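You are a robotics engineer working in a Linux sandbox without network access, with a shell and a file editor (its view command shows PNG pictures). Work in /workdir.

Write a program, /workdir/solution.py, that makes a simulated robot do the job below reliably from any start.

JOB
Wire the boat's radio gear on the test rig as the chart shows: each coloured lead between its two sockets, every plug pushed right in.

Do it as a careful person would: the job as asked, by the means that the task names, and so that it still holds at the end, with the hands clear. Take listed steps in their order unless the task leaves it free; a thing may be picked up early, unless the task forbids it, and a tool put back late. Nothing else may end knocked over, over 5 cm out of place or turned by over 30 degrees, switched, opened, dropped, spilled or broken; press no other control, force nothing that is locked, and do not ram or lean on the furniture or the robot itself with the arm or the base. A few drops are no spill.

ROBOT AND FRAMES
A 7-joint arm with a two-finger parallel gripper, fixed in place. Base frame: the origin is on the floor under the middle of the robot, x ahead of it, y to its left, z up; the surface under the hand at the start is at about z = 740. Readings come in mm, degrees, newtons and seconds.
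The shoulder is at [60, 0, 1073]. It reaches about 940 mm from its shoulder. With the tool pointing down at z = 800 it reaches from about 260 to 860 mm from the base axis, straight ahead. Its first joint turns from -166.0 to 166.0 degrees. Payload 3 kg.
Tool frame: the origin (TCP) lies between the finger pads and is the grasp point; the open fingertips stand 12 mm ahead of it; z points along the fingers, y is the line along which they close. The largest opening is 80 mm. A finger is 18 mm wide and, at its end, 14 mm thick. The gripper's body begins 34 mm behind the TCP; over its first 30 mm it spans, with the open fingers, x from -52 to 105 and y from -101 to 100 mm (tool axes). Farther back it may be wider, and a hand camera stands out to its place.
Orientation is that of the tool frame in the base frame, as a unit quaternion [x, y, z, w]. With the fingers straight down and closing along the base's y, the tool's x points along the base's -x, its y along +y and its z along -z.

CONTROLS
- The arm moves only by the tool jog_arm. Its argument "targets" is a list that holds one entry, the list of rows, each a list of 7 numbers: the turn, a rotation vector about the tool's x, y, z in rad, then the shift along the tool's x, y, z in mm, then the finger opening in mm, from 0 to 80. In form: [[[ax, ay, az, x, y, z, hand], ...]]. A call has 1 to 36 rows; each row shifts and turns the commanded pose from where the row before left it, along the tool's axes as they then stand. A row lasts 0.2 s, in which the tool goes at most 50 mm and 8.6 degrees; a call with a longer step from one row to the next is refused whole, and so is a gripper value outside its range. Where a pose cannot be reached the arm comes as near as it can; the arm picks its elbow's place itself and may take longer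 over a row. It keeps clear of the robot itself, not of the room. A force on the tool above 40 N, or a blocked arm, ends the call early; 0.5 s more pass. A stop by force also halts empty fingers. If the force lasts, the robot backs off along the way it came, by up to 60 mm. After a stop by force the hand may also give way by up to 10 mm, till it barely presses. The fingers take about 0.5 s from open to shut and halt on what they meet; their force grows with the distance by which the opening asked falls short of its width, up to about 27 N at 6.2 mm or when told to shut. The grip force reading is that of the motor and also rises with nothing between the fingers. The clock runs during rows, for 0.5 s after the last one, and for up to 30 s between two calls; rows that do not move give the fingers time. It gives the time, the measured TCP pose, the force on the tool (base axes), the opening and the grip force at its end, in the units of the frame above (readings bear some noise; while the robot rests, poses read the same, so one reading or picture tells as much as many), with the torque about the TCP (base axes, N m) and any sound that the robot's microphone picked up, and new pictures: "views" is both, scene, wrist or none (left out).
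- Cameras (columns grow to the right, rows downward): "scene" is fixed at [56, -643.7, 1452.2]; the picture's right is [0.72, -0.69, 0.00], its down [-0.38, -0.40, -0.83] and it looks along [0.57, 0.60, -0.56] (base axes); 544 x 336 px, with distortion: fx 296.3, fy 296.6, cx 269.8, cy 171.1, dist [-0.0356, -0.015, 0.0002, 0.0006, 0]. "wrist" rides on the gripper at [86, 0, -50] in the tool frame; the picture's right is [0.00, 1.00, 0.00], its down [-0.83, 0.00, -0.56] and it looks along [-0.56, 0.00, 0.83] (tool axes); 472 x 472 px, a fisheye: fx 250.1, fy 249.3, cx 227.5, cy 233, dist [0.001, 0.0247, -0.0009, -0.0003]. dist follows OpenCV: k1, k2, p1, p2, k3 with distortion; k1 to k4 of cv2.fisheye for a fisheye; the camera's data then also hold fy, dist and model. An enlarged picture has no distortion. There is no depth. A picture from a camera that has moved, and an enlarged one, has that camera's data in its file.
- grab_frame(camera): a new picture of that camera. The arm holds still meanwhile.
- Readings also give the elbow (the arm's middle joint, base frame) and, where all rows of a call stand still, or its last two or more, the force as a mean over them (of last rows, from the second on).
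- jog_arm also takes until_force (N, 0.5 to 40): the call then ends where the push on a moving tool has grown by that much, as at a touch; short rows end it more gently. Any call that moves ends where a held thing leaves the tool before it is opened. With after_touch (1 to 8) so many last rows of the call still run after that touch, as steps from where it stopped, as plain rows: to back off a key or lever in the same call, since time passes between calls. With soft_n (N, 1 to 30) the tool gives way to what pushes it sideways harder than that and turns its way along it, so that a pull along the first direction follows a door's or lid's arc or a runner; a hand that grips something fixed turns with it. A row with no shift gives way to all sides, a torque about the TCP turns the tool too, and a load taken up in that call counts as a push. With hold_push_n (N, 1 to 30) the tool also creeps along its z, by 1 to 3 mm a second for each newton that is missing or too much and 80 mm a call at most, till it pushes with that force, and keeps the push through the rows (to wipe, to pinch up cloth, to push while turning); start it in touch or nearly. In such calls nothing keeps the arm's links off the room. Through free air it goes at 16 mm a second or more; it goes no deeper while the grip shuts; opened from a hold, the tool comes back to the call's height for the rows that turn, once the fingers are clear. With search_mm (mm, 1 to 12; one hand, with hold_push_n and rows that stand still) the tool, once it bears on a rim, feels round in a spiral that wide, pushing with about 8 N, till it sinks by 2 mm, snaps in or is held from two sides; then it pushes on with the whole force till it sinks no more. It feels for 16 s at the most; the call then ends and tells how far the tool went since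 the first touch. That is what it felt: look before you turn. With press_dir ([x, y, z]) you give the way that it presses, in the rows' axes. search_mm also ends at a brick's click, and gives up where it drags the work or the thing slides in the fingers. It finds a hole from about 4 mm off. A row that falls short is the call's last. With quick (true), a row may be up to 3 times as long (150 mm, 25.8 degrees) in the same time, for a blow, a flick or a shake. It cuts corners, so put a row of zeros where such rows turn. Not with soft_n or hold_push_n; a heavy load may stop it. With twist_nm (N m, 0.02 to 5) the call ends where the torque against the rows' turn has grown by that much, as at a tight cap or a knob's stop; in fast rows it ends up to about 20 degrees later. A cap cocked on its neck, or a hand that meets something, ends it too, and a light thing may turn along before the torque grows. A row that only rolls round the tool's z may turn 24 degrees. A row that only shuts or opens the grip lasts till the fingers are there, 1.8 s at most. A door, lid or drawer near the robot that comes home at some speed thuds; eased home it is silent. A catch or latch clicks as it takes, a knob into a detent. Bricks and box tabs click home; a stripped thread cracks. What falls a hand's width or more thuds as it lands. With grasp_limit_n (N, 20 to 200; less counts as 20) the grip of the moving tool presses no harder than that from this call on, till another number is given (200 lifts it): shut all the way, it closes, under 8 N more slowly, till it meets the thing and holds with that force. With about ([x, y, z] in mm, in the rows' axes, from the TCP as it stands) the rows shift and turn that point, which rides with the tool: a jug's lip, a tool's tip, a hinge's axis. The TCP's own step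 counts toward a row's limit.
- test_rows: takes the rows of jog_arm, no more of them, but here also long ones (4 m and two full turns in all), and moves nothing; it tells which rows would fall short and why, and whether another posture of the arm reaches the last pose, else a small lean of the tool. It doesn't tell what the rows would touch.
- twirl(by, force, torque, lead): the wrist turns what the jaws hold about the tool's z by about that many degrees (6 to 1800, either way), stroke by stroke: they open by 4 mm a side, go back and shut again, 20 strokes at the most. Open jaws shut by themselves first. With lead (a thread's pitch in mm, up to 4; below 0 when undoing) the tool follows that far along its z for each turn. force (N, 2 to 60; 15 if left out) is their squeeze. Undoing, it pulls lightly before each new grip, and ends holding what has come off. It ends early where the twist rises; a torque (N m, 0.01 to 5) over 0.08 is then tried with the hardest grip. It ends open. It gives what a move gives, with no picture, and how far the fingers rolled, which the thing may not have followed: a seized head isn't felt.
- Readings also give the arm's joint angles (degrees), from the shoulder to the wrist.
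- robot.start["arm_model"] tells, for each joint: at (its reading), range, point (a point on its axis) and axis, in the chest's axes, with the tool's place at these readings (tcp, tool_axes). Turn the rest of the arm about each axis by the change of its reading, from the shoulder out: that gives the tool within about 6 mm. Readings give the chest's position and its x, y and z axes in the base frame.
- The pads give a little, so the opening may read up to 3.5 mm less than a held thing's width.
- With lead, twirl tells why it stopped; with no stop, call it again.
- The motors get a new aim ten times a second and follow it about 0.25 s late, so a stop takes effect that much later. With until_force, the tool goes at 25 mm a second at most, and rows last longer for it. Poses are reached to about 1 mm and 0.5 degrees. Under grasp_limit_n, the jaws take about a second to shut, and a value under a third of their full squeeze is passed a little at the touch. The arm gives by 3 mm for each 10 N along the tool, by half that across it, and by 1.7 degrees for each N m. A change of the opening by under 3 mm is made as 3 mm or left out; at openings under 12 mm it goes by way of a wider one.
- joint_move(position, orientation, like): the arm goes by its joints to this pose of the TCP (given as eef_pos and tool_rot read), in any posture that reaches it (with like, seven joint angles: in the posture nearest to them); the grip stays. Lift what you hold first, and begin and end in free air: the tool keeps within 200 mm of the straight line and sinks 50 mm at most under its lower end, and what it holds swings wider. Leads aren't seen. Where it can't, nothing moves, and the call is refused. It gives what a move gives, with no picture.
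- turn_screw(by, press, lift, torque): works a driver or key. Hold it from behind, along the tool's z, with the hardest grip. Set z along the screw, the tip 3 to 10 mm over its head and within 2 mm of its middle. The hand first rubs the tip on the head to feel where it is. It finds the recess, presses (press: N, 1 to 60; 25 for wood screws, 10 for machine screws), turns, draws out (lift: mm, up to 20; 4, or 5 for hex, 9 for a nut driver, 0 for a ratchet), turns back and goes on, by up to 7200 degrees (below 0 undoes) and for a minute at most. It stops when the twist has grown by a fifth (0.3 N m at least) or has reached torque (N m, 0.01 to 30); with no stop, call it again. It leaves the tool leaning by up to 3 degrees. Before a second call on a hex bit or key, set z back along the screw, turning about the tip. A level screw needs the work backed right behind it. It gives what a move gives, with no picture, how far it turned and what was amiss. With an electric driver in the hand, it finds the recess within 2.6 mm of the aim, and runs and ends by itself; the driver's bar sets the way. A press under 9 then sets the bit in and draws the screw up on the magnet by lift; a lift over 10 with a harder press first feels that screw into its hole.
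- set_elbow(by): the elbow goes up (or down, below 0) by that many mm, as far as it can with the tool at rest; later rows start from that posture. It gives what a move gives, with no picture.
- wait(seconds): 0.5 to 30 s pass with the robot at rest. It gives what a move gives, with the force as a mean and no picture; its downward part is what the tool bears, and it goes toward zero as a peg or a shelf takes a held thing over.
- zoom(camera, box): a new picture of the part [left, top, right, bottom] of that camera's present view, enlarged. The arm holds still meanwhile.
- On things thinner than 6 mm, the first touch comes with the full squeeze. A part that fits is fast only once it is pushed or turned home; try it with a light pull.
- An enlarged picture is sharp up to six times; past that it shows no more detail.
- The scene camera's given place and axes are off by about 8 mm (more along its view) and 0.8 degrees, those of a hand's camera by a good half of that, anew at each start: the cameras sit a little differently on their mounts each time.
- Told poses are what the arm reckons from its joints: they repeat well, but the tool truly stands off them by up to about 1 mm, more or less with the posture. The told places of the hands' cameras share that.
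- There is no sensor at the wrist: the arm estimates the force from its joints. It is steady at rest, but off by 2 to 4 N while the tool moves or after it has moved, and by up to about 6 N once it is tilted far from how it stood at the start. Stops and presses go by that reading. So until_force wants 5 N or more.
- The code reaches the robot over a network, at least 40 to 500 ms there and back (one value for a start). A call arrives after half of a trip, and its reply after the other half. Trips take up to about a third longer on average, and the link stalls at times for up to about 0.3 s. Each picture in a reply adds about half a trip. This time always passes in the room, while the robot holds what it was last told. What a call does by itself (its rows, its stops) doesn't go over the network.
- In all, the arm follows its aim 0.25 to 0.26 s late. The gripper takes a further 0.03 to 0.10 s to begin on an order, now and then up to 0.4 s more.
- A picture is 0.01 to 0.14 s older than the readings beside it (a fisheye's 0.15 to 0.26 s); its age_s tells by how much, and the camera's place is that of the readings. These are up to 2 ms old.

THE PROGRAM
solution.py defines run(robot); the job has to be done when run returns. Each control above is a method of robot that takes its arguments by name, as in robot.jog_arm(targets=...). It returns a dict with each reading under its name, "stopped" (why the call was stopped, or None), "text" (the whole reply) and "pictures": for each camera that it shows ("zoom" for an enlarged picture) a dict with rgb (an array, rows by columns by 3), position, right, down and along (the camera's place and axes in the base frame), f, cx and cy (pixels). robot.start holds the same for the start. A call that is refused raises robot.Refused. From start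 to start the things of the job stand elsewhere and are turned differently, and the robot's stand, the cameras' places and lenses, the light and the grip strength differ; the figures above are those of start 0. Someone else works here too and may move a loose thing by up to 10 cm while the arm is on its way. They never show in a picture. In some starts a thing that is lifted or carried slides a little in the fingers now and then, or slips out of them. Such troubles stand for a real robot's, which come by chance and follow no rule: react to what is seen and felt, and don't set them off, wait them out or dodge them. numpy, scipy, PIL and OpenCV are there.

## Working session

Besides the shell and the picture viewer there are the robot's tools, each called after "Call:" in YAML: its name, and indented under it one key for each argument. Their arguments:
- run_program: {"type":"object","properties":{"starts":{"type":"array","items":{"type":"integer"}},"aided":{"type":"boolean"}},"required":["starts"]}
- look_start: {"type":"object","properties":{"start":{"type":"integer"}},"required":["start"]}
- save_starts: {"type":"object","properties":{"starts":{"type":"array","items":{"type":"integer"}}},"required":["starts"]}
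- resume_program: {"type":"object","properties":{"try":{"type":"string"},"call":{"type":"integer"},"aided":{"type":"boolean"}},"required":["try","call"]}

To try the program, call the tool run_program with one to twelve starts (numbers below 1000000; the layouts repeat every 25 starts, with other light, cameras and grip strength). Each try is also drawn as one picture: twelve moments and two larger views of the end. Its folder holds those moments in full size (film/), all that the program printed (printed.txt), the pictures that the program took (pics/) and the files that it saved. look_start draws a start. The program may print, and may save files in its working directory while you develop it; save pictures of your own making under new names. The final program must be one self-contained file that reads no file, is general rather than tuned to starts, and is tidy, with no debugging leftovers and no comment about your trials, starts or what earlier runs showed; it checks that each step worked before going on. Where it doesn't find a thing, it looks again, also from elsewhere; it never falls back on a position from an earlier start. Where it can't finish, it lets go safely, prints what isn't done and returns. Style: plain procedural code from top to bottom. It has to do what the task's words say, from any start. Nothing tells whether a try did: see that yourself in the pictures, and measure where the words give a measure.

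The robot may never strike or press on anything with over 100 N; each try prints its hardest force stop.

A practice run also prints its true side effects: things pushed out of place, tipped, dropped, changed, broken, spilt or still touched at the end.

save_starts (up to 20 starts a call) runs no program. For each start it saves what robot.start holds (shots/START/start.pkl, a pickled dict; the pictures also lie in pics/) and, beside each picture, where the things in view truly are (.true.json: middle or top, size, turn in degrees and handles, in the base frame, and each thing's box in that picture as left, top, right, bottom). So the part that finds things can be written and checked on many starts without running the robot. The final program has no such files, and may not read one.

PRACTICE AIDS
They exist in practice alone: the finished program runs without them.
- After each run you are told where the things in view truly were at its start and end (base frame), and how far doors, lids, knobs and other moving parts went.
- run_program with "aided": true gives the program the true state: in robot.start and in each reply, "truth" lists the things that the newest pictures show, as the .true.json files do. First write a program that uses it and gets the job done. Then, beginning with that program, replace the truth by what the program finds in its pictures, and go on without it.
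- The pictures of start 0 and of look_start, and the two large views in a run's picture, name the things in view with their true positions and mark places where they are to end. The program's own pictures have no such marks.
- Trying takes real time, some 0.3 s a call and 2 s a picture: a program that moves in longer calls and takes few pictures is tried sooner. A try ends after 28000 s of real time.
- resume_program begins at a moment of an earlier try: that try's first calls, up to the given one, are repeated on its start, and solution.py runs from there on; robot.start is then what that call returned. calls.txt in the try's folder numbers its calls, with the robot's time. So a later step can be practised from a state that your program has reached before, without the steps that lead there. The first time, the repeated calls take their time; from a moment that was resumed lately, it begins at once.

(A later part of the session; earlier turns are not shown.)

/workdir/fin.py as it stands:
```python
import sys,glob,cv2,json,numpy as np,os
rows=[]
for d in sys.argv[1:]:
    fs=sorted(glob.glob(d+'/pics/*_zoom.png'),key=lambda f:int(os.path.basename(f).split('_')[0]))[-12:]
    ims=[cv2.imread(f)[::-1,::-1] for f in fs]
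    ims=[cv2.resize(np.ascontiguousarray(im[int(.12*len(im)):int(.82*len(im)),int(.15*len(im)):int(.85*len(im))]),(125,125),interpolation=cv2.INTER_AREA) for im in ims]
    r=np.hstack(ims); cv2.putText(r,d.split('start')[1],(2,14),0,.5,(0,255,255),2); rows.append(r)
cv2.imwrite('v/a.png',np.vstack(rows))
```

Call:
run_program:
  starts: [50006,731,61211,9009,83014,4416,120023,777700,30303,5519,666622,91024]

```text
start 50006: the program ran to its end; ended at 1160 s after 459 calls; force stops 0; side effects: none; picture: runs/033_start50006/film.png
truly, at the start (base frame, mm): red lead middle [203.0, 690.0, 743.0]; red plug middle [279.0, 747.0, 746.0], turned -69.0 degrees; red plug middle [285.0, 688.0, 746.0], turned -66.0 degrees; yellow lead middle [172.0, 710.0, 745.0]; yellow plug middle [163.0, 797.0, 746.0], turned -11.0 degrees; yellow plug middle [214.0, 786.0, 747.0], turned -12.0 degrees; white lead middle [359.0, 482.0, 743.0]; white plug middle [388.0, 564.0, 747.0], turned -37.0 degrees; white plug middle [430.0, 534.0, 746.0], turned -36.0 degrees; orange lead middle [393.0, 556.0, 743.0]; orange plug middle [391.0, 644.0, 746.0], turned -16.0 degrees; orange plug middle [441.0, 629.0, 746.0], turned -17.0 degrees; blue lead middle [587.0, 246.0, 743.0]; blue plug middle [634.0, 319.0, 746.0], turned -50.0 degrees; blue plug middle [667.0, 280.0, 746.0], turned -50.0 degrees; green lead middle [475.0, 424.0, 743.0]
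truly, at the end (base frame, mm): red lead middle [324.0, 674.0, 756.0]; red plug middle [328.0, 777.0, 764.0], turned -45.0 degrees; red plug middle [427.0, 679.0, 764.0], turned -45.0 degrees; yellow lead middle [359.0, 633.0, 752.0]; yellow plug middle [452.0, 653.0, 764.0], turned -45.0 degrees; white lead middle [455.0, 535.0, 757.0]; white plug middle [478.0, 628.0, 763.0], turned -45.0 degrees; white plug middle [547.0, 558.0, 763.0], turned -45.0 degrees; orange lead middle [530.0, 473.0, 754.0]; orange plug middle [521.0, 584.0, 764.0], turned -45.0 degrees; blue lead middle [572.0, 427.0, 752.0]; blue plug middle [572.0, 533.0, 764.0], turned -45.0 degrees; green lead middle [606.0, 396.0, 755.0]; green plug middle [598.0, 507.0, 764.0], turned -45.0 degrees; green plug middle [715.0, 390.0, 764.0], turned -44.0 degrees

start 731: the program ran to its end; ended at 1303 s after 498 calls; force stops 0; side effects: none; picture: runs/033_start731/film.png
truly, at the start (base frame, mm): red lead middle [204.0, 690.0, 743.0]; red plug middle [279.0, 747.0, 746.0], turned -69.0 degrees; red plug middle [285.0, 688.0, 746.0], turned -66.0 degrees; yellow lead middle [172.0, 710.0, 745.0]; yellow plug middle [164.0, 797.0, 746.0], turned -11.0 degrees; yellow plug middle [214.0, 786.0, 747.0], turned -12.0 degrees; white lead middle [359.0, 482.0, 743.0]; white plug middle [388.0, 564.0, 747.0], turned -37.0 degrees; white plug middle [430.0, 534.0, 746.0], turned -36.0 degrees; orange lead middle [393.0, 556.0, 743.0]; orange plug middle [391.0, 644.0, 746.0], turned -16.0 degrees; orange plug middle [441.0, 629.0, 746.0], turned -17.0 degrees; blue lead middle [587.0, 246.0, 743.0]; blue plug middle [634.0, 319.0, 746.0], turned -50.0 degrees; blue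 plug middle [667.0, 280.0, 746.0], turned -50.0 degrees; green lead middle [476.0, 424.0, 743.0]
truly, at the end (base frame, mm): red lead middle [323.0, 673.0, 759.0]; red plug middle [328.0, 777.0, 763.0], turned -45.0 degrees; red plug middle [427.0, 678.0, 763.0], turned -45.0 degrees; yellow lead middle [359.0, 633.0, 752.0]; yellow plug middle [452.0, 653.0, 764.0], turned -44.0 degrees; white lead middle [455.0, 535.0, 757.0]; white plug middle [478.0, 628.0, 763.0], turned -45.0 degrees; white plug middle [547.0, 558.0, 763.0], turned -45.0 degrees; orange lead middle [528.0, 474.0, 757.0]; orange plug middle [522.0, 584.0, 763.0], turned -45.0 degrees; orange plug middle [639.0, 466.0, 762.0], turned -45.0 degrees; blue lead middle [571.0, 428.0, 752.0]; blue plug middle [573.0, 533.0, 763.0], turned -45.0 degrees; blue plug middle [677.0, 428.0, 764.0], turned -45.0 degrees; green lead middle [605.0, 396.0, 759.0]; green plug middle [598.0, 507.0, 763.0], turned -45.0 degrees

start 61211: the program ran to its end; ended at 910 s after 384 calls; force stops 1, the hardest at 40 N; side effects: none; picture: runs/033_start61211/film.png
truly, at the start (base frame, mm): red lead middle [569.0, 380.0, 743.0]; red plug middle [657.0, 385.0, 746.0], turned -104.0 degrees; red plug middle [644.0, 334.0, 746.0], turned -104.0 degrees; yellow lead middle [693.0, 429.0, 743.0]; yellow plug middle [753.0, 491.0, 746.0], turned -58.0 degrees; yellow plug middle [780.0, 447.0, 746.0], turned -58.0 degrees; white lead middle [557.0, 123.0, 743.0]; white plug middle [642.0, 143.0, 746.0], turned -94.0 degrees; white plug middle [639.0, 91.0, 746.0], turned -94.0 degrees; orange lead middle [553.0, 212.0, 743.0]; orange plug middle [640.0, 227.0, 746.0], turned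 -98.0 degrees; orange plug middle [633.0, 175.0, 746.0], turned -98.0 degrees; blue lead middle [518.0, -160.0, 743.0]; blue plug middle [604.0, -149.0, 746.0], turned -100.0 degrees; blue plug middle [596.0, -200.0, 746.0], turned -100.0 degrees; green lead middle [601.0, 31.0, 743.0]
truly, at the end (base frame, mm): red lead middle [654.0, 297.0, 758.0]; red plug middle [731.0, 368.0, 764.0], turned -90.0 degrees; red plug middle [731.0, 228.0, 764.0], turned -90.0 degrees; yellow lead middle [651.0, 248.0, 753.0]; yellow plug middle [732.0, 192.0, 764.0], turned -90.0 degrees; white lead middle [650.0, 106.0, 758.0]; white plug middle [731.0, 156.0, 764.0], turned -90.0 degrees; white plug middle [731.0, 58.0, 764.0], turned -90.0 degrees; orange lead middle [659.0, 12.0, 755.0]; orange plug middle [731.0, 94.0, 764.0], turned -90.0 degrees; orange plug middle [731.0, -72.0, 764.0], turned -90.0 degrees; blue lead middle [656.0, -52.0, 753.0]; blue plug middle [732.0, 22.0, 763.0], turned -90.0 degrees; blue plug middle [732.0, -126.0, 764.0], turned -90.0 degrees; green lead middle [659.0, -97.0, 753.0]; green plug middle [732.0, -14.0, 764.0], turned -90.0 degrees

start 9009: the program ran to its end; ended at 974 s after 408 calls; force stops 0; side effects: none; picture: runs/033_start9009/film.png
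truly, at the start (base frame, mm): red lead middle [242.0, 706.0, 743.0]; red plug middle [305.0, 767.0, 746.0], turned -63.0 degrees; red plug middle [329.0, 720.0, 746.0], turned -63.0 degrees; yellow lead middle [194.0, 712.0, 744.0]; yellow plug middle [202.0, 799.0, 746.0], turned -23.0 degrees; yellow plug middle [250.0, 779.0, 747.0], turned -23.0 degrees; white lead middle [440.0, 523.0, 743.0]; white plug middle [489.0, 595.0, 746.0], turned -52.0 degrees; white plug middle [521.0, 555.0, 746.0], turned -51.0 degrees; orange lead middle [262.0, 557.0, 743.0]; orange plug middle [311.0, 630.0, 746.0], turned -51.0 degrees; orange plug middle [343.0, 589.0, 746.0], turned -51.0 degrees; blue lead middle [682.0, 287.0, 743.0]; blue plug middle [698.0, 373.0, 746.0], turned -28.0 degrees; blue plug middle [744.0, 349.0, 746.0], turned -28.0 degrees; green lead middle [532.0, 360.0, 743.0]
truly, at the end (base frame, mm): red lead middle [324.0, 673.0, 752.0]; red plug middle [328.0, 778.0, 763.0], turned -45.0 degrees; red plug middle [427.0, 679.0, 763.0], turned -45.0 degrees; yellow lead middle [359.0, 633.0, 751.0]; yellow plug middle [379.0, 727.0, 763.0], turned -45.0 degrees; yellow plug middle [452.0, 653.0, 763.0], turned -45.0 degrees; white lead middle [456.0, 535.0, 753.0]; white plug middle [478.0, 628.0, 763.0], turned -45.0 degrees; white plug middle [547.0, 558.0, 763.0], turned -45.0 degrees; orange lead middle [527.0, 474.0, 757.0]; orange plug middle [522.0, 584.0, 763.0], turned -45.0 degrees; orange plug middle [639.0, 467.0, 763.0], turned -45.0 degrees; blue lead middle [571.0, 427.0, 755.0]; blue plug middle [572.0, 533.0, 763.0], turned -45.0 degrees; blue plug middle [677.0, 428.0, 763.0], turned -45.0 degrees; green lead middle [606.0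, 396.0, 753.0]

start 83014: the program ran to its end; ended at 944 s after 388 calls; force stops 1, the hardest at 40 N; side effects: none; picture: runs/033_start83014/film.png
truly, at the start (base frame, mm): red lead middle [537.0, 307.0, 743.0]; red plug middle [622.0, 328.0, 746.0], turned -94.0 degrees; red plug middle [619.0, 276.0, 746.0], turned -94.0 degrees; yellow lead middle [646.0, 435.0, 743.0]; yellow plug middle [733.0, 426.0, 746.0], turned -114.0 degrees; yellow plug middle [713.0, 378.0, 746.0], turned -113.0 degrees; white lead middle [628.0, 100.0, 743.0]; white plug middle [707.0, 138.0, 746.0], turned -81.0 degrees; white plug middle [715.0, 86.0, 746.0], turned -81.0 degrees; orange lead middle [589.0, 294.0, 744.0]; orange plug middle [677.0, 275.0, 746.0], turned -126.0 degrees; orange plug middle [647.0, 233.0, 746.0], turned -126.0 degrees; blue lead middle [522.0, -41.0, 743.0]; blue plug middle [609.0, -35.0, 746.0], turned -103.0 degrees; blue plug middle [597.0, -86.0, 746.0], turned -103.0 degrees; green lead middle [595.0, -40.0, 744.0]
truly, at the end (base frame, mm): red lead middle [655.0, 298.0, 753.0]; red plug middle [731.0, 368.0, 764.0], turned -90.0 degrees; red plug middle [731.0, 228.0, 764.0], turned -90.0 degrees; yellow lead middle [650.0, 244.0, 758.0]; yellow plug middle [732.0, 296.0, 763.0], turned -90.0 degrees; yellow plug middle [731.0, 192.0, 764.0], turned -90.0 degrees; white lead middle [650.0, 106.0, 753.0]; white plug middle [731.0, 156.0, 764.0], turned -90.0 degrees; white plug middle [731.0, 58.0, 764.0], turned -90.0 degrees; orange lead middle [658.0, 10.0, 758.0]; orange plug middle [731.0, 94.0, 764.0], turned -90.0 degrees; orange plug middle [731.0, -72.0, 764.0], turned -90.0 degrees; blue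 lead middle [657.0, -53.0, 752.0]; blue plug middle [731.0, 22.0, 764.0], turned -90.0 degrees; blue plug middle [732.0, -126.0, 763.0], turned -90.0 degrees; green lead middle [659.0, -94.0, 754.0]

start 4416: the program ran to its end; ended at 1063 s after 418 calls; force stops 0; side effects: none; picture: runs/033_start4416/film.png
truly, at the start (base frame, mm): red lead middle [526.0, 248.0, 744.0]; red plug middle [602.0, 291.0, 746.0], turned -76.0 degrees; red plug middle [614.0, 240.0, 747.0], turned -79.0 degrees; yellow lead middle [663.0, 367.0, 743.0]; yellow plug middle [751.0, 371.0, 746.0], turned -105.0 degrees; yellow plug middle [737.0, 320.0, 746.0], turned -105.0 degrees; white lead middle [610.0, 76.0, 743.0]; white plug middle [697.0, 79.0, 746.0], turned -105.0 degrees; white plug middle [684.0, 29.0, 746.0], turned -105.0 degrees; orange lead middle [552.0, 189.0, 743.0]; orange plug middle [639.0, 176.0, 746.0], turned -116.0 degrees; orange plug middle [616.0, 129.0, 746.0], turned -116.0 degrees; blue lead middle [533.0, -200.0, 744.0]; blue plug middle [620.0, -190.0, 747.0], turned -98.0 degrees; blue plug middle [609.0, -237.0, 746.0], turned -99.0 degrees; green lead middle [534.0, -149.0, 743.0]
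truly, at the end (base frame, mm): red lead middle [654.0, 198.0, 755.0]; red plug middle [732.0, 268.0, 763.0], turned -90.0 degrees; red plug middle [732.0, 128.0, 763.0], turned -90.0 degrees; yellow lead middle [651.0, 144.0, 752.0]; yellow plug middle [732.0, 92.0, 763.0], turned -90.0 degrees; white lead middle [651.0, 3.0, 752.0]; white plug middle [732.0, 56.0, 763.0], turned -90.0 degrees; white plug middle [732.0, -42.0, 763.0], turned -90.0 degrees; orange lead middle [658.0, -88.0, 757.0]; orange plug middle [732.0, -6.0, 763.0], turned -90.0 degrees; orange plug middle [732.0, -172.0, 763.0], turned -90.0 degrees; blue lead middle [656.0, -153.0, 755.0]; blue plug middle [732.0, -78.0, 763.0], turned -90.0 degrees; blue plug middle [732.0, -226.0, 763.0], turned -90.0 degrees; green lead middle [658.0, -198.0, 755.0]; green plug middle [732.0, -114.0, 763.0], turned -90.0 degrees

start 120023: the program ran to its end; ended at 1118 s after 450 calls; force stops 0; side effects: none; picture: runs/033_start120023/film.png
truly, at the start (base frame, mm): red lead middle [287.0, 514.0, 744.0]; red plug middle [292.0, 602.0, 746.0], turned -20.0 degrees; red plug middle [341.0, 584.0, 747.0], turned -20.0 degrees; yellow lead middle [192.0, 673.0, 743.0]; yellow plug middle [237.0, 748.0, 746.0], turned -48.0 degrees; yellow plug middle [271.0, 710.0, 746.0], turned -48.0 degrees; white lead middle [430.0, 417.0, 743.0]; white plug middle [470.0, 464.0, 746.0], turned -26.0 degrees; white plug middle [517.0, 441.0, 746.0], turned -26.0 degrees; orange lead middle [337.0, 579.0, 744.0]; orange plug middle [376.0, 662.0, 746.0], turned -51.0 degrees; orange plug middle [409.0, 621.0, 746.0], turned -51.0 degrees; blue lead middle [538.0, 263.0, 743.0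]; blue plug middle [599.0, 325.0, 746.0], turned -62.0 degrees; blue plug middle [623.0, 279.0, 746.0], turned -62.0 degrees; green lead middle [411.0, 313.0, 743.0]
truly, at the end (base frame, mm): red lead middle [358.0, 637.0, 758.0]; red plug middle [363.0, 742.0, 764.0], turned -45.0 degrees; red plug middle [462.0, 643.0, 764.0], turned -45.0 degrees; yellow lead middle [394.0, 597.0, 753.0]; yellow plug middle [414.0, 691.0, 763.0], turned -45.0 degrees; yellow plug middle [488.0, 618.0, 763.0], turned -44.0 degrees; white lead middle [481.0, 520.0, 754.0]; white plug middle [513.0, 592.0, 764.0], turned -45.0 degrees; white plug middle [582.0, 523.0, 763.0], turned -45.0 degrees; orange lead middle [568.0, 436.0, 755.0]; orange plug middle [557.0, 548.0, 764.0], turned -45.0 degrees; orange plug middle [674.0, 431.0, 763.0], turned -45.0 degrees; blue lead middle [606.0, 393.0, 752.0]; blue plug middle [608.0, 498.0, 763.0], turned -45.0 degrees; blue plug middle [712.0, 393.0, 764.0], turned -45.0 degrees; green lead middle [641.0, 360.0, 754.0]

start 777700: the program ran to its end; ended at 1166 s after 473 calls; force stops 0; side effects: none; picture: runs/033_start777700/film.png
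truly, at the start (base frame, mm): red lead middle [519.0, 373.0, 743.0]; red plug middle [590.0, 424.0, 747.0], turned -72.0 degrees; red plug middle [606.0, 374.0, 746.0], turned -72.0 degrees; yellow lead middle [592.0, 435.0, 743.0]; yellow plug middle [676.0, 458.0, 746.0], turned -92.0 degrees; yellow plug middle [674.0, 406.0, 746.0], turned -92.0 degrees; white lead middle [591.0, 78.0, 743.0]; white plug middle [659.0, 133.0, 746.0], turned -68.0 degrees; white plug middle [679.0, 84.0, 746.0], turned -68.0 degrees; orange lead middle [617.0, 207.0, 743.0]; orange plug middle [701.0, 232.0, 746.0], turned -91.0 degrees; orange plug middle [700.0, 180.0, 746.0], turned -91.0 degrees; blue lead middle [553.0, -159.0, 743.0]; blue plug middle [629.0, -117.0, 746.0], turned -79.0 degrees; blue plug middle [640.0, -168.0, 746.0], turned -79.0 degrees; green lead middle [546.0, -2.0, 743.0]
truly, at the end (base frame, mm): red lead middle [655.0, 348.0, 753.0]; red plug middle [732.0, 418.0, 764.0], turned -90.0 degrees; red plug middle [732.0, 278.0, 763.0], turned -90.0 degrees; yellow lead middle [652.0, 296.0, 752.0]; yellow plug middle [732.0, 242.0, 763.0], turned -90.0 degrees; white lead middle [651.0, 157.0, 753.0]; white plug middle [732.0, 206.0, 764.0], turned -90.0 degrees; white plug middle [731.0, 108.0, 764.0], turned -90.0 degrees; orange lead middle [659.0, 61.0, 754.0]; orange plug middle [732.0, 144.0, 763.0], turned -90.0 degrees; blue lead middle [656.0, -3.0, 754.0]; blue plug middle [731.0, 72.0, 764.0], turned -90.0 degrees; blue plug middle [732.0, -76.0, 763.0], turned -90.0 degrees; green lead middle [658.0, -49.0, 753.0]; green plug middle [731.0, 35.0, 763.0], turned -89.0 degrees; green plug middle [732.0, -130.0, 763.0], turned -90.0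 degrees

start 30303: the program ran to its end; ended at 1015 s after 430 calls; force stops 0; side effects: none; picture: runs/033_start30303/film.png
truly, at the start (base frame, mm): red lead middle [231.0, 581.0, 743.0]; red plug middle [278.0, 654.0, 746.0], turned -50.0 degrees; red plug middle [312.0, 614.0, 746.0], turned -50.0 degrees; yellow lead middle [172.0, 701.0, 743.0]; yellow plug middle [195.0, 785.0, 746.0], turned -32.0 degrees; yellow plug middle [239.0, 757.0, 746.0], turned -32.0 degrees; white lead middle [412.0, 417.0, 743.0]; white plug middle [446.0, 497.0, 746.0], turned -40.0 degrees; white plug middle [486.0, 464.0, 746.0], turned -40.0 degrees; orange lead middle [340.0, 574.0, 743.0]; orange plug middle [390.0, 645.0, 746.0], turned -53.0 degrees; orange plug middle [422.0, 604.0, 746.0], turned -53.0 degrees; blue lead middle [599.0, 244.0, 743.0]; blue plug middle [641.0, 320.0, 746.0], turned -46.0 degrees; blue plug middle [677.0, 282.0, 746.0], turned -46.0 degrees; green lead middle [576.0, 366.0, 743.0]
truly, at the end (base frame, mm): red lead middle [324.0, 673.0, 752.0]; red plug middle [328.0, 778.0, 763.0], turned -45.0 degrees; red plug middle [427.0, 679.0, 763.0], turned -45.0 degrees; yellow lead middle [358.0, 633.0, 753.0]; yellow plug middle [379.0, 727.0, 763.0], turned -45.0 degrees; yellow plug middle [452.0, 653.0, 763.0], turned -45.0 degrees; white lead middle [456.0, 535.0, 752.0]; white plug middle [477.0, 627.0, 764.0], turned -45.0 degrees; white plug middle [547.0, 558.0, 763.0], turned -44.0 degrees; orange lead middle [529.0, 473.0, 756.0]; orange plug middle [522.0, 584.0, 763.0], turned -45.0 degrees; blue lead middle [572.0, 427.0, 752.0]; blue plug middle [572.0, 533.0, 763.0], turned -45.0 degrees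; blue plug middle [677.0, 428.0, 763.0], turned -45.0 degrees; green lead middle [607.0, 396.0, 752.0]; green plug middle [598.0, 507.0, 763.0], turned -45.0 degrees

start 5519: the program ran to its end; ended at 973 s after 398 calls; force stops 0; side effects: none; picture: runs/033_start5519/film.png
truly, at the start (base frame, mm): red lead middle [685.0, -153.0, 743.0]; red plug middle [750.0, -213.0, 746.0], turned -150.0 degrees; red plug middle [705.0, -239.0, 746.0], turned -150.0 degrees; yellow lead middle [813.0, -197.0, 743.0]; yellow plug middle [900.0, -191.0, 746.0], turned -103.0 degrees; yellow plug middle [888.0, -241.0, 746.0], turned -103.0 degrees; white lead middle [539.0, -373.0, 743.0]; white plug middle [616.0, -415.0, 746.0], turned -135.0 degrees; white plug middle [579.0, -451.0, 746.0], turned -135.0 degrees; orange lead middle [578.0, -272.0, 743.0]; orange plug middle [652.0, -320.0, 746.0], turned -141.0 degrees; orange plug middle [611.0, -353.0, 746.0], turned -141.0 degrees; blue lead middle [345.0, -607.0, 743.0]; blue plug middle [422.0, -648.0, 746.0], turned -135.0 degrees; blue plug middle [385.0, -685.0, 746.0], turned -135.0 degrees; green lead middle [436.0, -369.0, 743.0]
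truly, at the end (base frame, mm): red lead middle [709.0, -288.0, 754.0]; red plug middle [813.0, -292.0, 764.0], turned -135.0 degrees; red plug middle [714.0, -391.0, 763.0], turned -135.0 degrees; yellow lead middle [668.0, -324.0, 751.0]; yellow plug middle [762.0, -343.0, 763.0], turned -135.0 degrees; yellow plug middle [689.0, -417.0, 763.0], turned -135.0 degrees; white lead middle [569.0, -423.0, 752.0]; white plug middle [663.0, -442.0, 763.0], turned -135.0 degrees; white plug middle [594.0, -512.0, 763.0], turned -135.0 degrees; orange lead middle [510.0, -493.0, 755.0]; orange plug middle [619.0, -486.0, 763.0], turned -135.0 degrees; orange plug middle [502.0, -604.0, 763.0], turned -135.0 degrees; blue lead middle [462.0, -536.0, 756.0]; blue plug middle [568.0, -537.0, 764.0], turned -135.0 degrees; blue plug middle [464.0, -642.0, 764.0], turned -135.0 degrees; green lead middle [432.0, -570.0, 752.0]

start 666622: the program ran to its end; ended at 1118 s after 450 calls; force stops 0; side effects: none; picture: runs/033_start666622/film.png
truly, at the start (base frame, mm): red lead middle [536.0, 368.0, 743.0]; red plug middle [623.0, 377.0, 746.0], turned -100.0 degrees; red plug middle [613.0, 326.0, 746.0], turned -100.0 degrees; yellow lead middle [613.0, 512.0, 743.0]; yellow plug middle [701.0, 510.0, 746.0], turned -109.0 degrees; yellow plug middle [683.0, 460.0, 746.0], turned -109.0 degrees; white lead middle [600.0, 53.0, 744.0]; white plug middle [672.0, 98.0, 746.0], turned -71.0 degrees; white plug middle [689.0, 48.0, 746.0], turned -71.0 degrees; orange lead middle [611.0, 178.0, 743.0]; orange plug middle [696.0, 196.0, 746.0], turned -96.0 degrees; orange plug middle [691.0, 145.0, 746.0], turned -96.0 degrees; blue lead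 middle [559.0, -207.0, 743.0]; blue plug middle [628.0, -154.0, 746.0], turned -69.0 degrees; blue plug middle [646.0, -202.0, 746.0], turned -69.0 degrees; green lead middle [542.0, -51.0, 743.0]
truly, at the end (base frame, mm): red lead middle [656.0, 299.0, 757.0]; red plug middle [732.0, 368.0, 763.0], turned -90.0 degrees; red plug middle [732.0, 228.0, 763.0], turned 89.0 degrees; yellow lead middle [650.0, 244.0, 761.0]; yellow plug middle [732.0, 192.0, 763.0], turned -90.0 degrees; white lead middle [651.0, 112.0, 753.0]; white plug middle [732.0, 156.0, 763.0], turned -90.0 degrees; white plug middle [732.0, 58.0, 763.0], turned -90.0 degrees; orange lead middle [658.0, 12.0, 759.0]; orange plug middle [732.0, 94.0, 763.0], turned -90.0 degrees; orange plug middle [732.0, -72.0, 763.0], turned -90.0 degrees; blue lead middle [655.0, -52.0, 759.0]; blue plug middle [732.0, 22.0, 764.0], turned -90.0 degrees; blue plug middle [731.0, -126.0, 764.0], turned -91.0 degrees; green lead middle [658.0, -99.0, 754.0]; green plug middle [732.0, -14.0, 763.0], turned -89.0 degrees

start 91024: the program ran to its end; ended at 1090 s after 446 calls; force stops 0; side effects: none; picture: runs/033_start91024/film.png
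truly, at the start (base frame, mm): red lead middle [537.0, 288.0, 743.0]; red plug middle [612.0, 333.0, 746.0], turned -75.0 degrees; red plug middle [625.0, 283.0, 746.0], turned -75.0 degrees; yellow lead middle [659.0, 468.0, 743.0]; yellow plug middle [743.0, 446.0, 746.0], turned -123.0 degrees; yellow plug middle [715.0, 402.0, 746.0], turned -123.0 degrees; white lead middle [556.0, 6.0, 743.0]; white plug middle [640.0, 28.0, 746.0], turned -92.0 degrees; white plug middle [638.0, -24.0, 746.0], turned -92.0 degrees; orange lead middle [629.0, 216.0, 743.0]; orange plug middle [715.0, 199.0, 746.0], turned -119.0 degrees; orange plug middle [690.0, 154.0, 746.0], turned -119.0 degrees; blue lead middle [516.0, -229.0, 743.0]; blue plug middle [602.0, -213.0, 746.0], turned -97.0 degrees; blue plug middle [595.0, -265.0, 746.0], turned -97.0 degrees; green lead middle [559.0, -73.0, 743.0]
truly, at the end (base frame, mm): red lead middle [655.0, 247.0, 752.0]; red plug middle [732.0, 318.0, 763.0], turned -90.0 degrees; red plug middle [731.0, 178.0, 764.0], turned -90.0 degrees; yellow lead middle [651.0, 194.0, 752.0]; yellow plug middle [732.0, 142.0, 763.0], turned -90.0 degrees; white lead middle [651.0, 57.0, 752.0]; white plug middle [732.0, 106.0, 763.0], turned -90.0 degrees; white plug middle [732.0, 8.0, 763.0], turned -90.0 degrees; orange lead middle [659.0, -39.0, 752.0]; orange plug middle [732.0, 44.0, 763.0], turned -90.0 degrees; orange plug middle [732.0, -122.0, 763.0], turned -90.0 degrees; blue lead middle [657.0, -103.0, 752.0]; blue plug middle [732.0, -28.0, 764.0], turned -90.0 degrees; blue plug middle [732.0, -176.0, 763.0], turned -90.0 degrees; green lead middle [659.0, -148.0, 752.0]; green plug middle [732.0, -64.0, 763.0], turned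 -90.0 degrees
```

```bash
cd /workdir && md5sum solution.py old/final_a.py && ls runs | tail -5 && python3 fin.py runs/033_* && ls -la v/a.png
```

```text
c7a7412525718e26cef607ea744478f6  solution.py
c7a7412525718e26cef607ea744478f6  old/final_a.py
033_start731
033_start777700
033_start83014
033_start9009
033_start91024
-rw-r--r-- 1 agent agent 2817547 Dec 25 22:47 v/a.png
```

View /workdir/v/a.png

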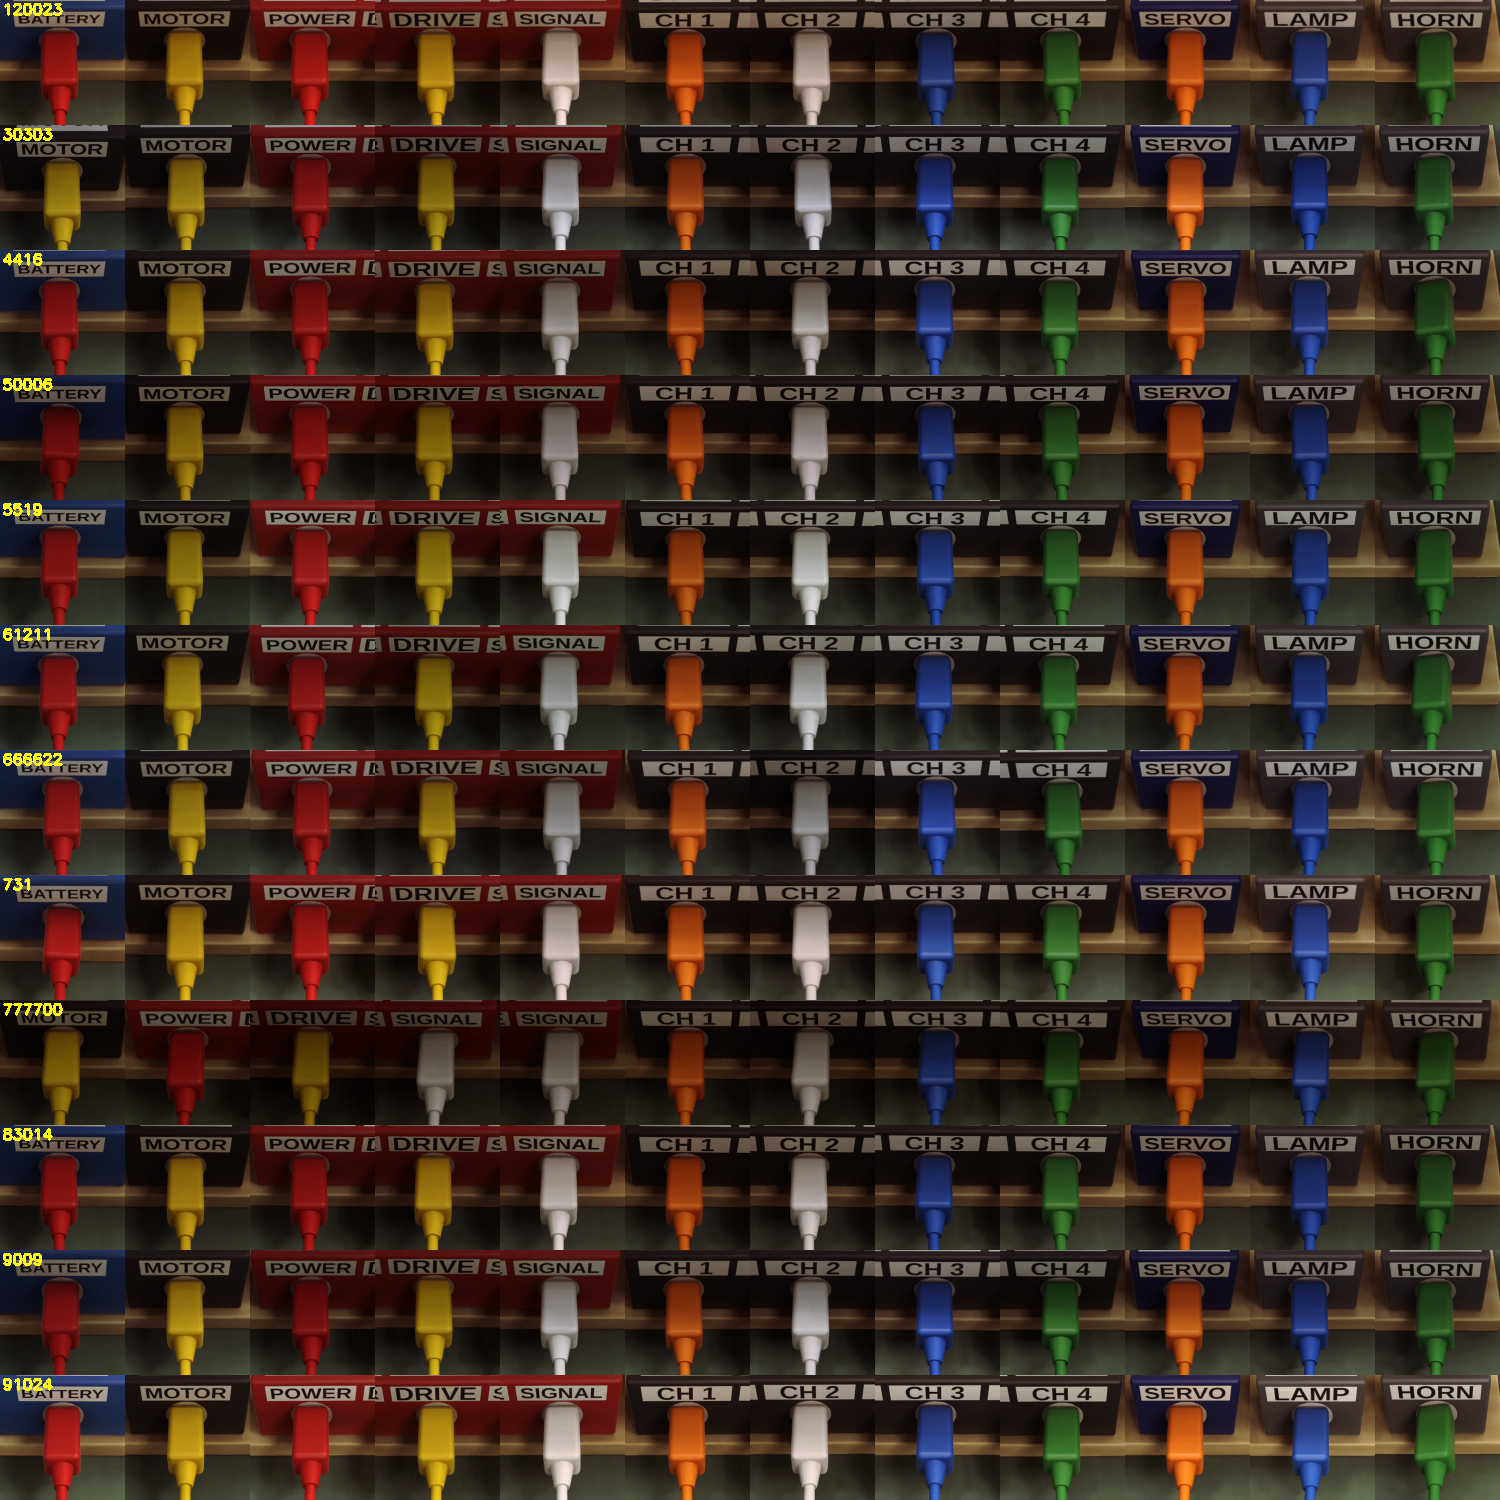

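```bash
cd /workdir && cat fin.py && ls -d runs/033_* && for d in runs/033_*; do echo "== $d"; cat $d/printed.txt | head; done; wc -l solution.py; sed -n 1,90p solution.py
```

```text
import sys,glob,cv2,json,numpy as np,os
rows=[]
for d in sys.argv[1:]:
    fs=sorted(glob.glob(d+'/pics/*_zoom.png'),key=lambda f:int(os.path.basename(f).split('_')[0]))[-12:]
    ims=[cv2.imread(f)[::-1,::-1] for f in fs]
    ims=[cv2.resize(np.ascontiguousarray(im[int(.12*len(im)):int(.82*len(im)),int(.15*len(im)):int(.85*len(im))]),(125,125),interpolation=cv2.INTER_AREA) for im in ims]
    r=np.hstack(ims); cv2.putText(r,d.split('start')[1],(2,14),0,.5,(0,255,255),2); rows.append(r)
cv2.imwrite('v/a.png',np.vstack(rows))
runs/033_start120023
runs/033_start30303
runs/033_start4416
runs/033_start50006
runs/033_start5519
runs/033_start61211
runs/033_start666622
runs/033_start731
runs/033_start777700
runs/033_start83014
runs/033_start9009
runs/033_start91024
== runs/033_start120023
== runs/033_start30303
== runs/033_start4416
== runs/033_start50006
== runs/033_start5519
== runs/033_start61211
== runs/033_start666622
== runs/033_start731
== runs/033_start777700
== runs/033_start83014
== runs/033_start9009
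== runs/033_start91024
1183 solution.py
"""Wire the radio gear on the test rig as its chart shows.

The hand camera finds the row of sockets and is calibrated on them. Then, over and over, the bench is surveyed and
one step is taken: a lead is laid out by its cord, or a plug is felt into its socket and pushed home. Each socket is
looked at closely once its plug is in, and again at the end.

Lengths are in mm, angles in degrees. Once the rig is found, everything is reckoned in the rig's frame:
x runs into the socket faces, y to the left from the battery's socket, z up from the floor.
"""
from itertools import permutations
from types import SimpleNamespace

import cv2
import numpy as np
from scipy.optimize import least_squares
from scipy.spatial.transform import Rotation

SOCKET_NAMES = ["battery", "motor", "controller power", "controller drive", "controller signal",
                "receiver ch 1", "receiver ch 2", "receiver ch 3", "receiver ch 4", "servo", "lamp", "horn"]
SOCKET_Y = -np.array([0, 72, 140, 176, 212, 274, 310, 346, 382, 440, 494, 548.0])
CHART = {"red": (0, 2), "yellow": (1, 3), "white": (4, 6), "orange": (5, 9), "blue": (7, 10), "green": (8, 11)}
COLOUR_AT = {socket: colour for colour, sockets in CHART.items() for socket in sockets}
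BENCH_Z = 740.0
SOCKET_RISE = 23.0
MAX_STRETCH = 711.0
MIN_RADIUS = 280.0
UP = np.array([0.0, 0.0, 1.0])


# ---------------------------------------------------------------- geometry

def turned(yaw, pitch=0.0, roll=0.0):
    """Axes whose x heads along yaw, is raised by pitch, and is rolled about."""
    return Rotation.from_euler("ZYX", [yaw, -pitch, roll], degrees=True).as_matrix()


def tool_axes(yaw, pitch=0.0, roll=0.0):
    """Fingers down and swung forward by pitch, with the hand's camera behind them looking along yaw."""
    return turned(yaw, pitch, roll) @ np.diag([-1.0, 1.0, -1.0])


def direction(heading):
    return turned(heading)[:, 0]


def heading_of(vector):
    return np.degrees(np.arctan2(vector[1], vector[0]))


def wrap(angle):
    return (angle + 180.0) % 360.0 - 180.0


def flat_grid(xs, ys, z):
    x, y = np.meshgrid(xs, ys, indexing="ij")
    return np.stack([x, y, np.full_like(x, z, dtype=float)], -1)


def shifted(pose, x=0.0, y=0.0, z=0.0):
    return pose[0] + [x, y, z], pose[1]


def project(cam, points):
    """Pixels at which a picture shows these points."""
    v = (points - cam.place) @ cam.axes
    r = np.hypot(v[..., 0], v[..., 1]) + 1e-9
    if cam.fisheye is None:
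        scale = 1.0 / np.maximum(v[..., 2], 1e-3)
    else:
        t = np.arctan2(r, v[..., 2])
        scale = t * np.polyval(cam.fisheye, t * t) / r
    return v[..., :2] * scale[..., None] * cam.focal + cam.centre


def sample(cam, image, points):
    """The values of a picture (or a map of its size) at a 2-D array of points."""
    uv = project(cam, points).astype(np.float32)
    return cv2.remap(image, uv[..., 0], uv[..., 1], cv2.INTER_LINEAR)


def remounted(cam, error):
    """A camera shifted (mm) and turned (degrees) along its own axes."""
    axes = cam.axes @ Rotation.from_rotvec(error[3:], degrees=True).as_matrix()
    return SimpleNamespace(**{**vars(cam), "place": cam.place + cam.axes @ error[:3], "axes": axes})


# ---------------------------------------------------------------- the arm

def tool_pose(job):
    """The measured TCP and tool axes."""
```

```bash
cd /workdir && cat > fin2.py <<'E'
import sys,glob,cv2,numpy as np,os
rows=[]
for d in sys.argv[1:]:
    fs=sorted(glob.glob(d+'/pics/*_zoom.png'),key=lambda f:int(os.path.basename(f).split('_')[0]))[-14:-7]
    print(d,[os.path.basename(f) for f in fs])
    ims=[cv2.imread(f)[::-1,::-1] for f in fs]
    ims=[cv2.resize(np.ascontiguousarray(im[int(.12*len(im)):int(.82*len(im)),int(.15*len(im)):int(.85*len(im))]),(220,220),interpolation=cv2.INTER_AREA) for im in ims]
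    r=np.hstack(ims); cv2.putText(r,d.split('start')[1],(2,14),0,.5,(0,255,255),2); rows.append(r)
cv2.imwrite('v/b.png',np.vstack(rows))
E
python3 fin2.py runs/033_start30303 runs/033_start777700; tail -45 solution.py
```

```text
runs/033_start30303 ['444_zoom.png', '451_zoom.png', '453_zoom.png', '461_zoom.png', '463_zoom.png', '465_zoom.png', '467_zoom.png']
runs/033_start777700 ['491_zoom.png', '497_zoom.png', '499_zoom.png', '501_zoom.png', '503_zoom.png', '505_zoom.png', '513_zoom.png']
            return
        seen = [lead for lead in leads if len(lead.cord) >= 8]
        if seen:
            next_step(job, views, seen)


def do_job(job):
    x, y, _ = job.robot.start["eef_pos"]
    lookouts = np.array([[x, y, 250.0], [450.0, 0.0, 250.0], [x, y, 300.0]]) + BENCH_Z * UP
    if not any(find_rig(job, lookout) and measure_rig(job) for lookout in lookouts):
        print("The rig's sockets were not found.")
        return
    views = look_down(job, NEAR_ROW) + look_down(job, FAR_ROW)
    job.lens = views[0]
    job.shaded_tint = np.median(sorted((bench_tint(job, cam) for cam in views), key=lambda tint: tint[2])[:3], 0)
    map_obstacles(job, views)
    for _ in range(3):
        wire(job)
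        plugged = sorted(job.plugged)
        for socket in plugged:
            check_socket(job, socket)
        if len(job.plugged) == len(plugged):
            break
    move(job, *way_to(job, (np.array([-260, SOCKET_Y[5], job.bench + 200]), tool_axes(0)), 120), opening=80)


def give_up(job):
    """Set down whatever is held, and lift the hand clear."""
    job.aim = tool_pose(job)
    if holds_plug(job) or holds_cord(job):
        move(job, shifted(job.aim, z=job.bench + 18 - job.aim[0][2]), step=10, until_force=9)
    move(job, opening=max(job.opening, OPENING), rest=3)
    move(job, shifted(job.aim, z=max(job.bench + 200 - job.aim[0][2], 0)), step=15)


def run(robot):
    job = new_job(robot)
    try:
        do_job(job)
    except robot.Refused as refusal:
        print(f"The robot refused a call: {refusal}")
        give_up(job)
    for socket, colour in sorted(COLOUR_AT.items()):
        if socket not in job.right_in:
            print(f"Not done: the {colour} lead is not right in the {SOCKET_NAMES[socket]} socket.")
```

View /workdir/v/b.png

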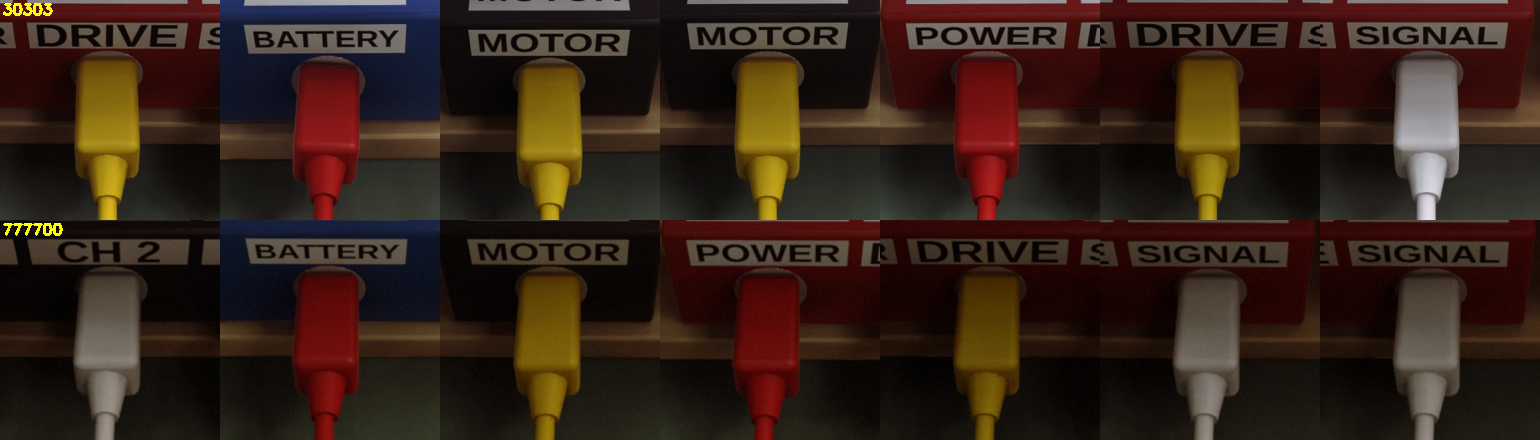

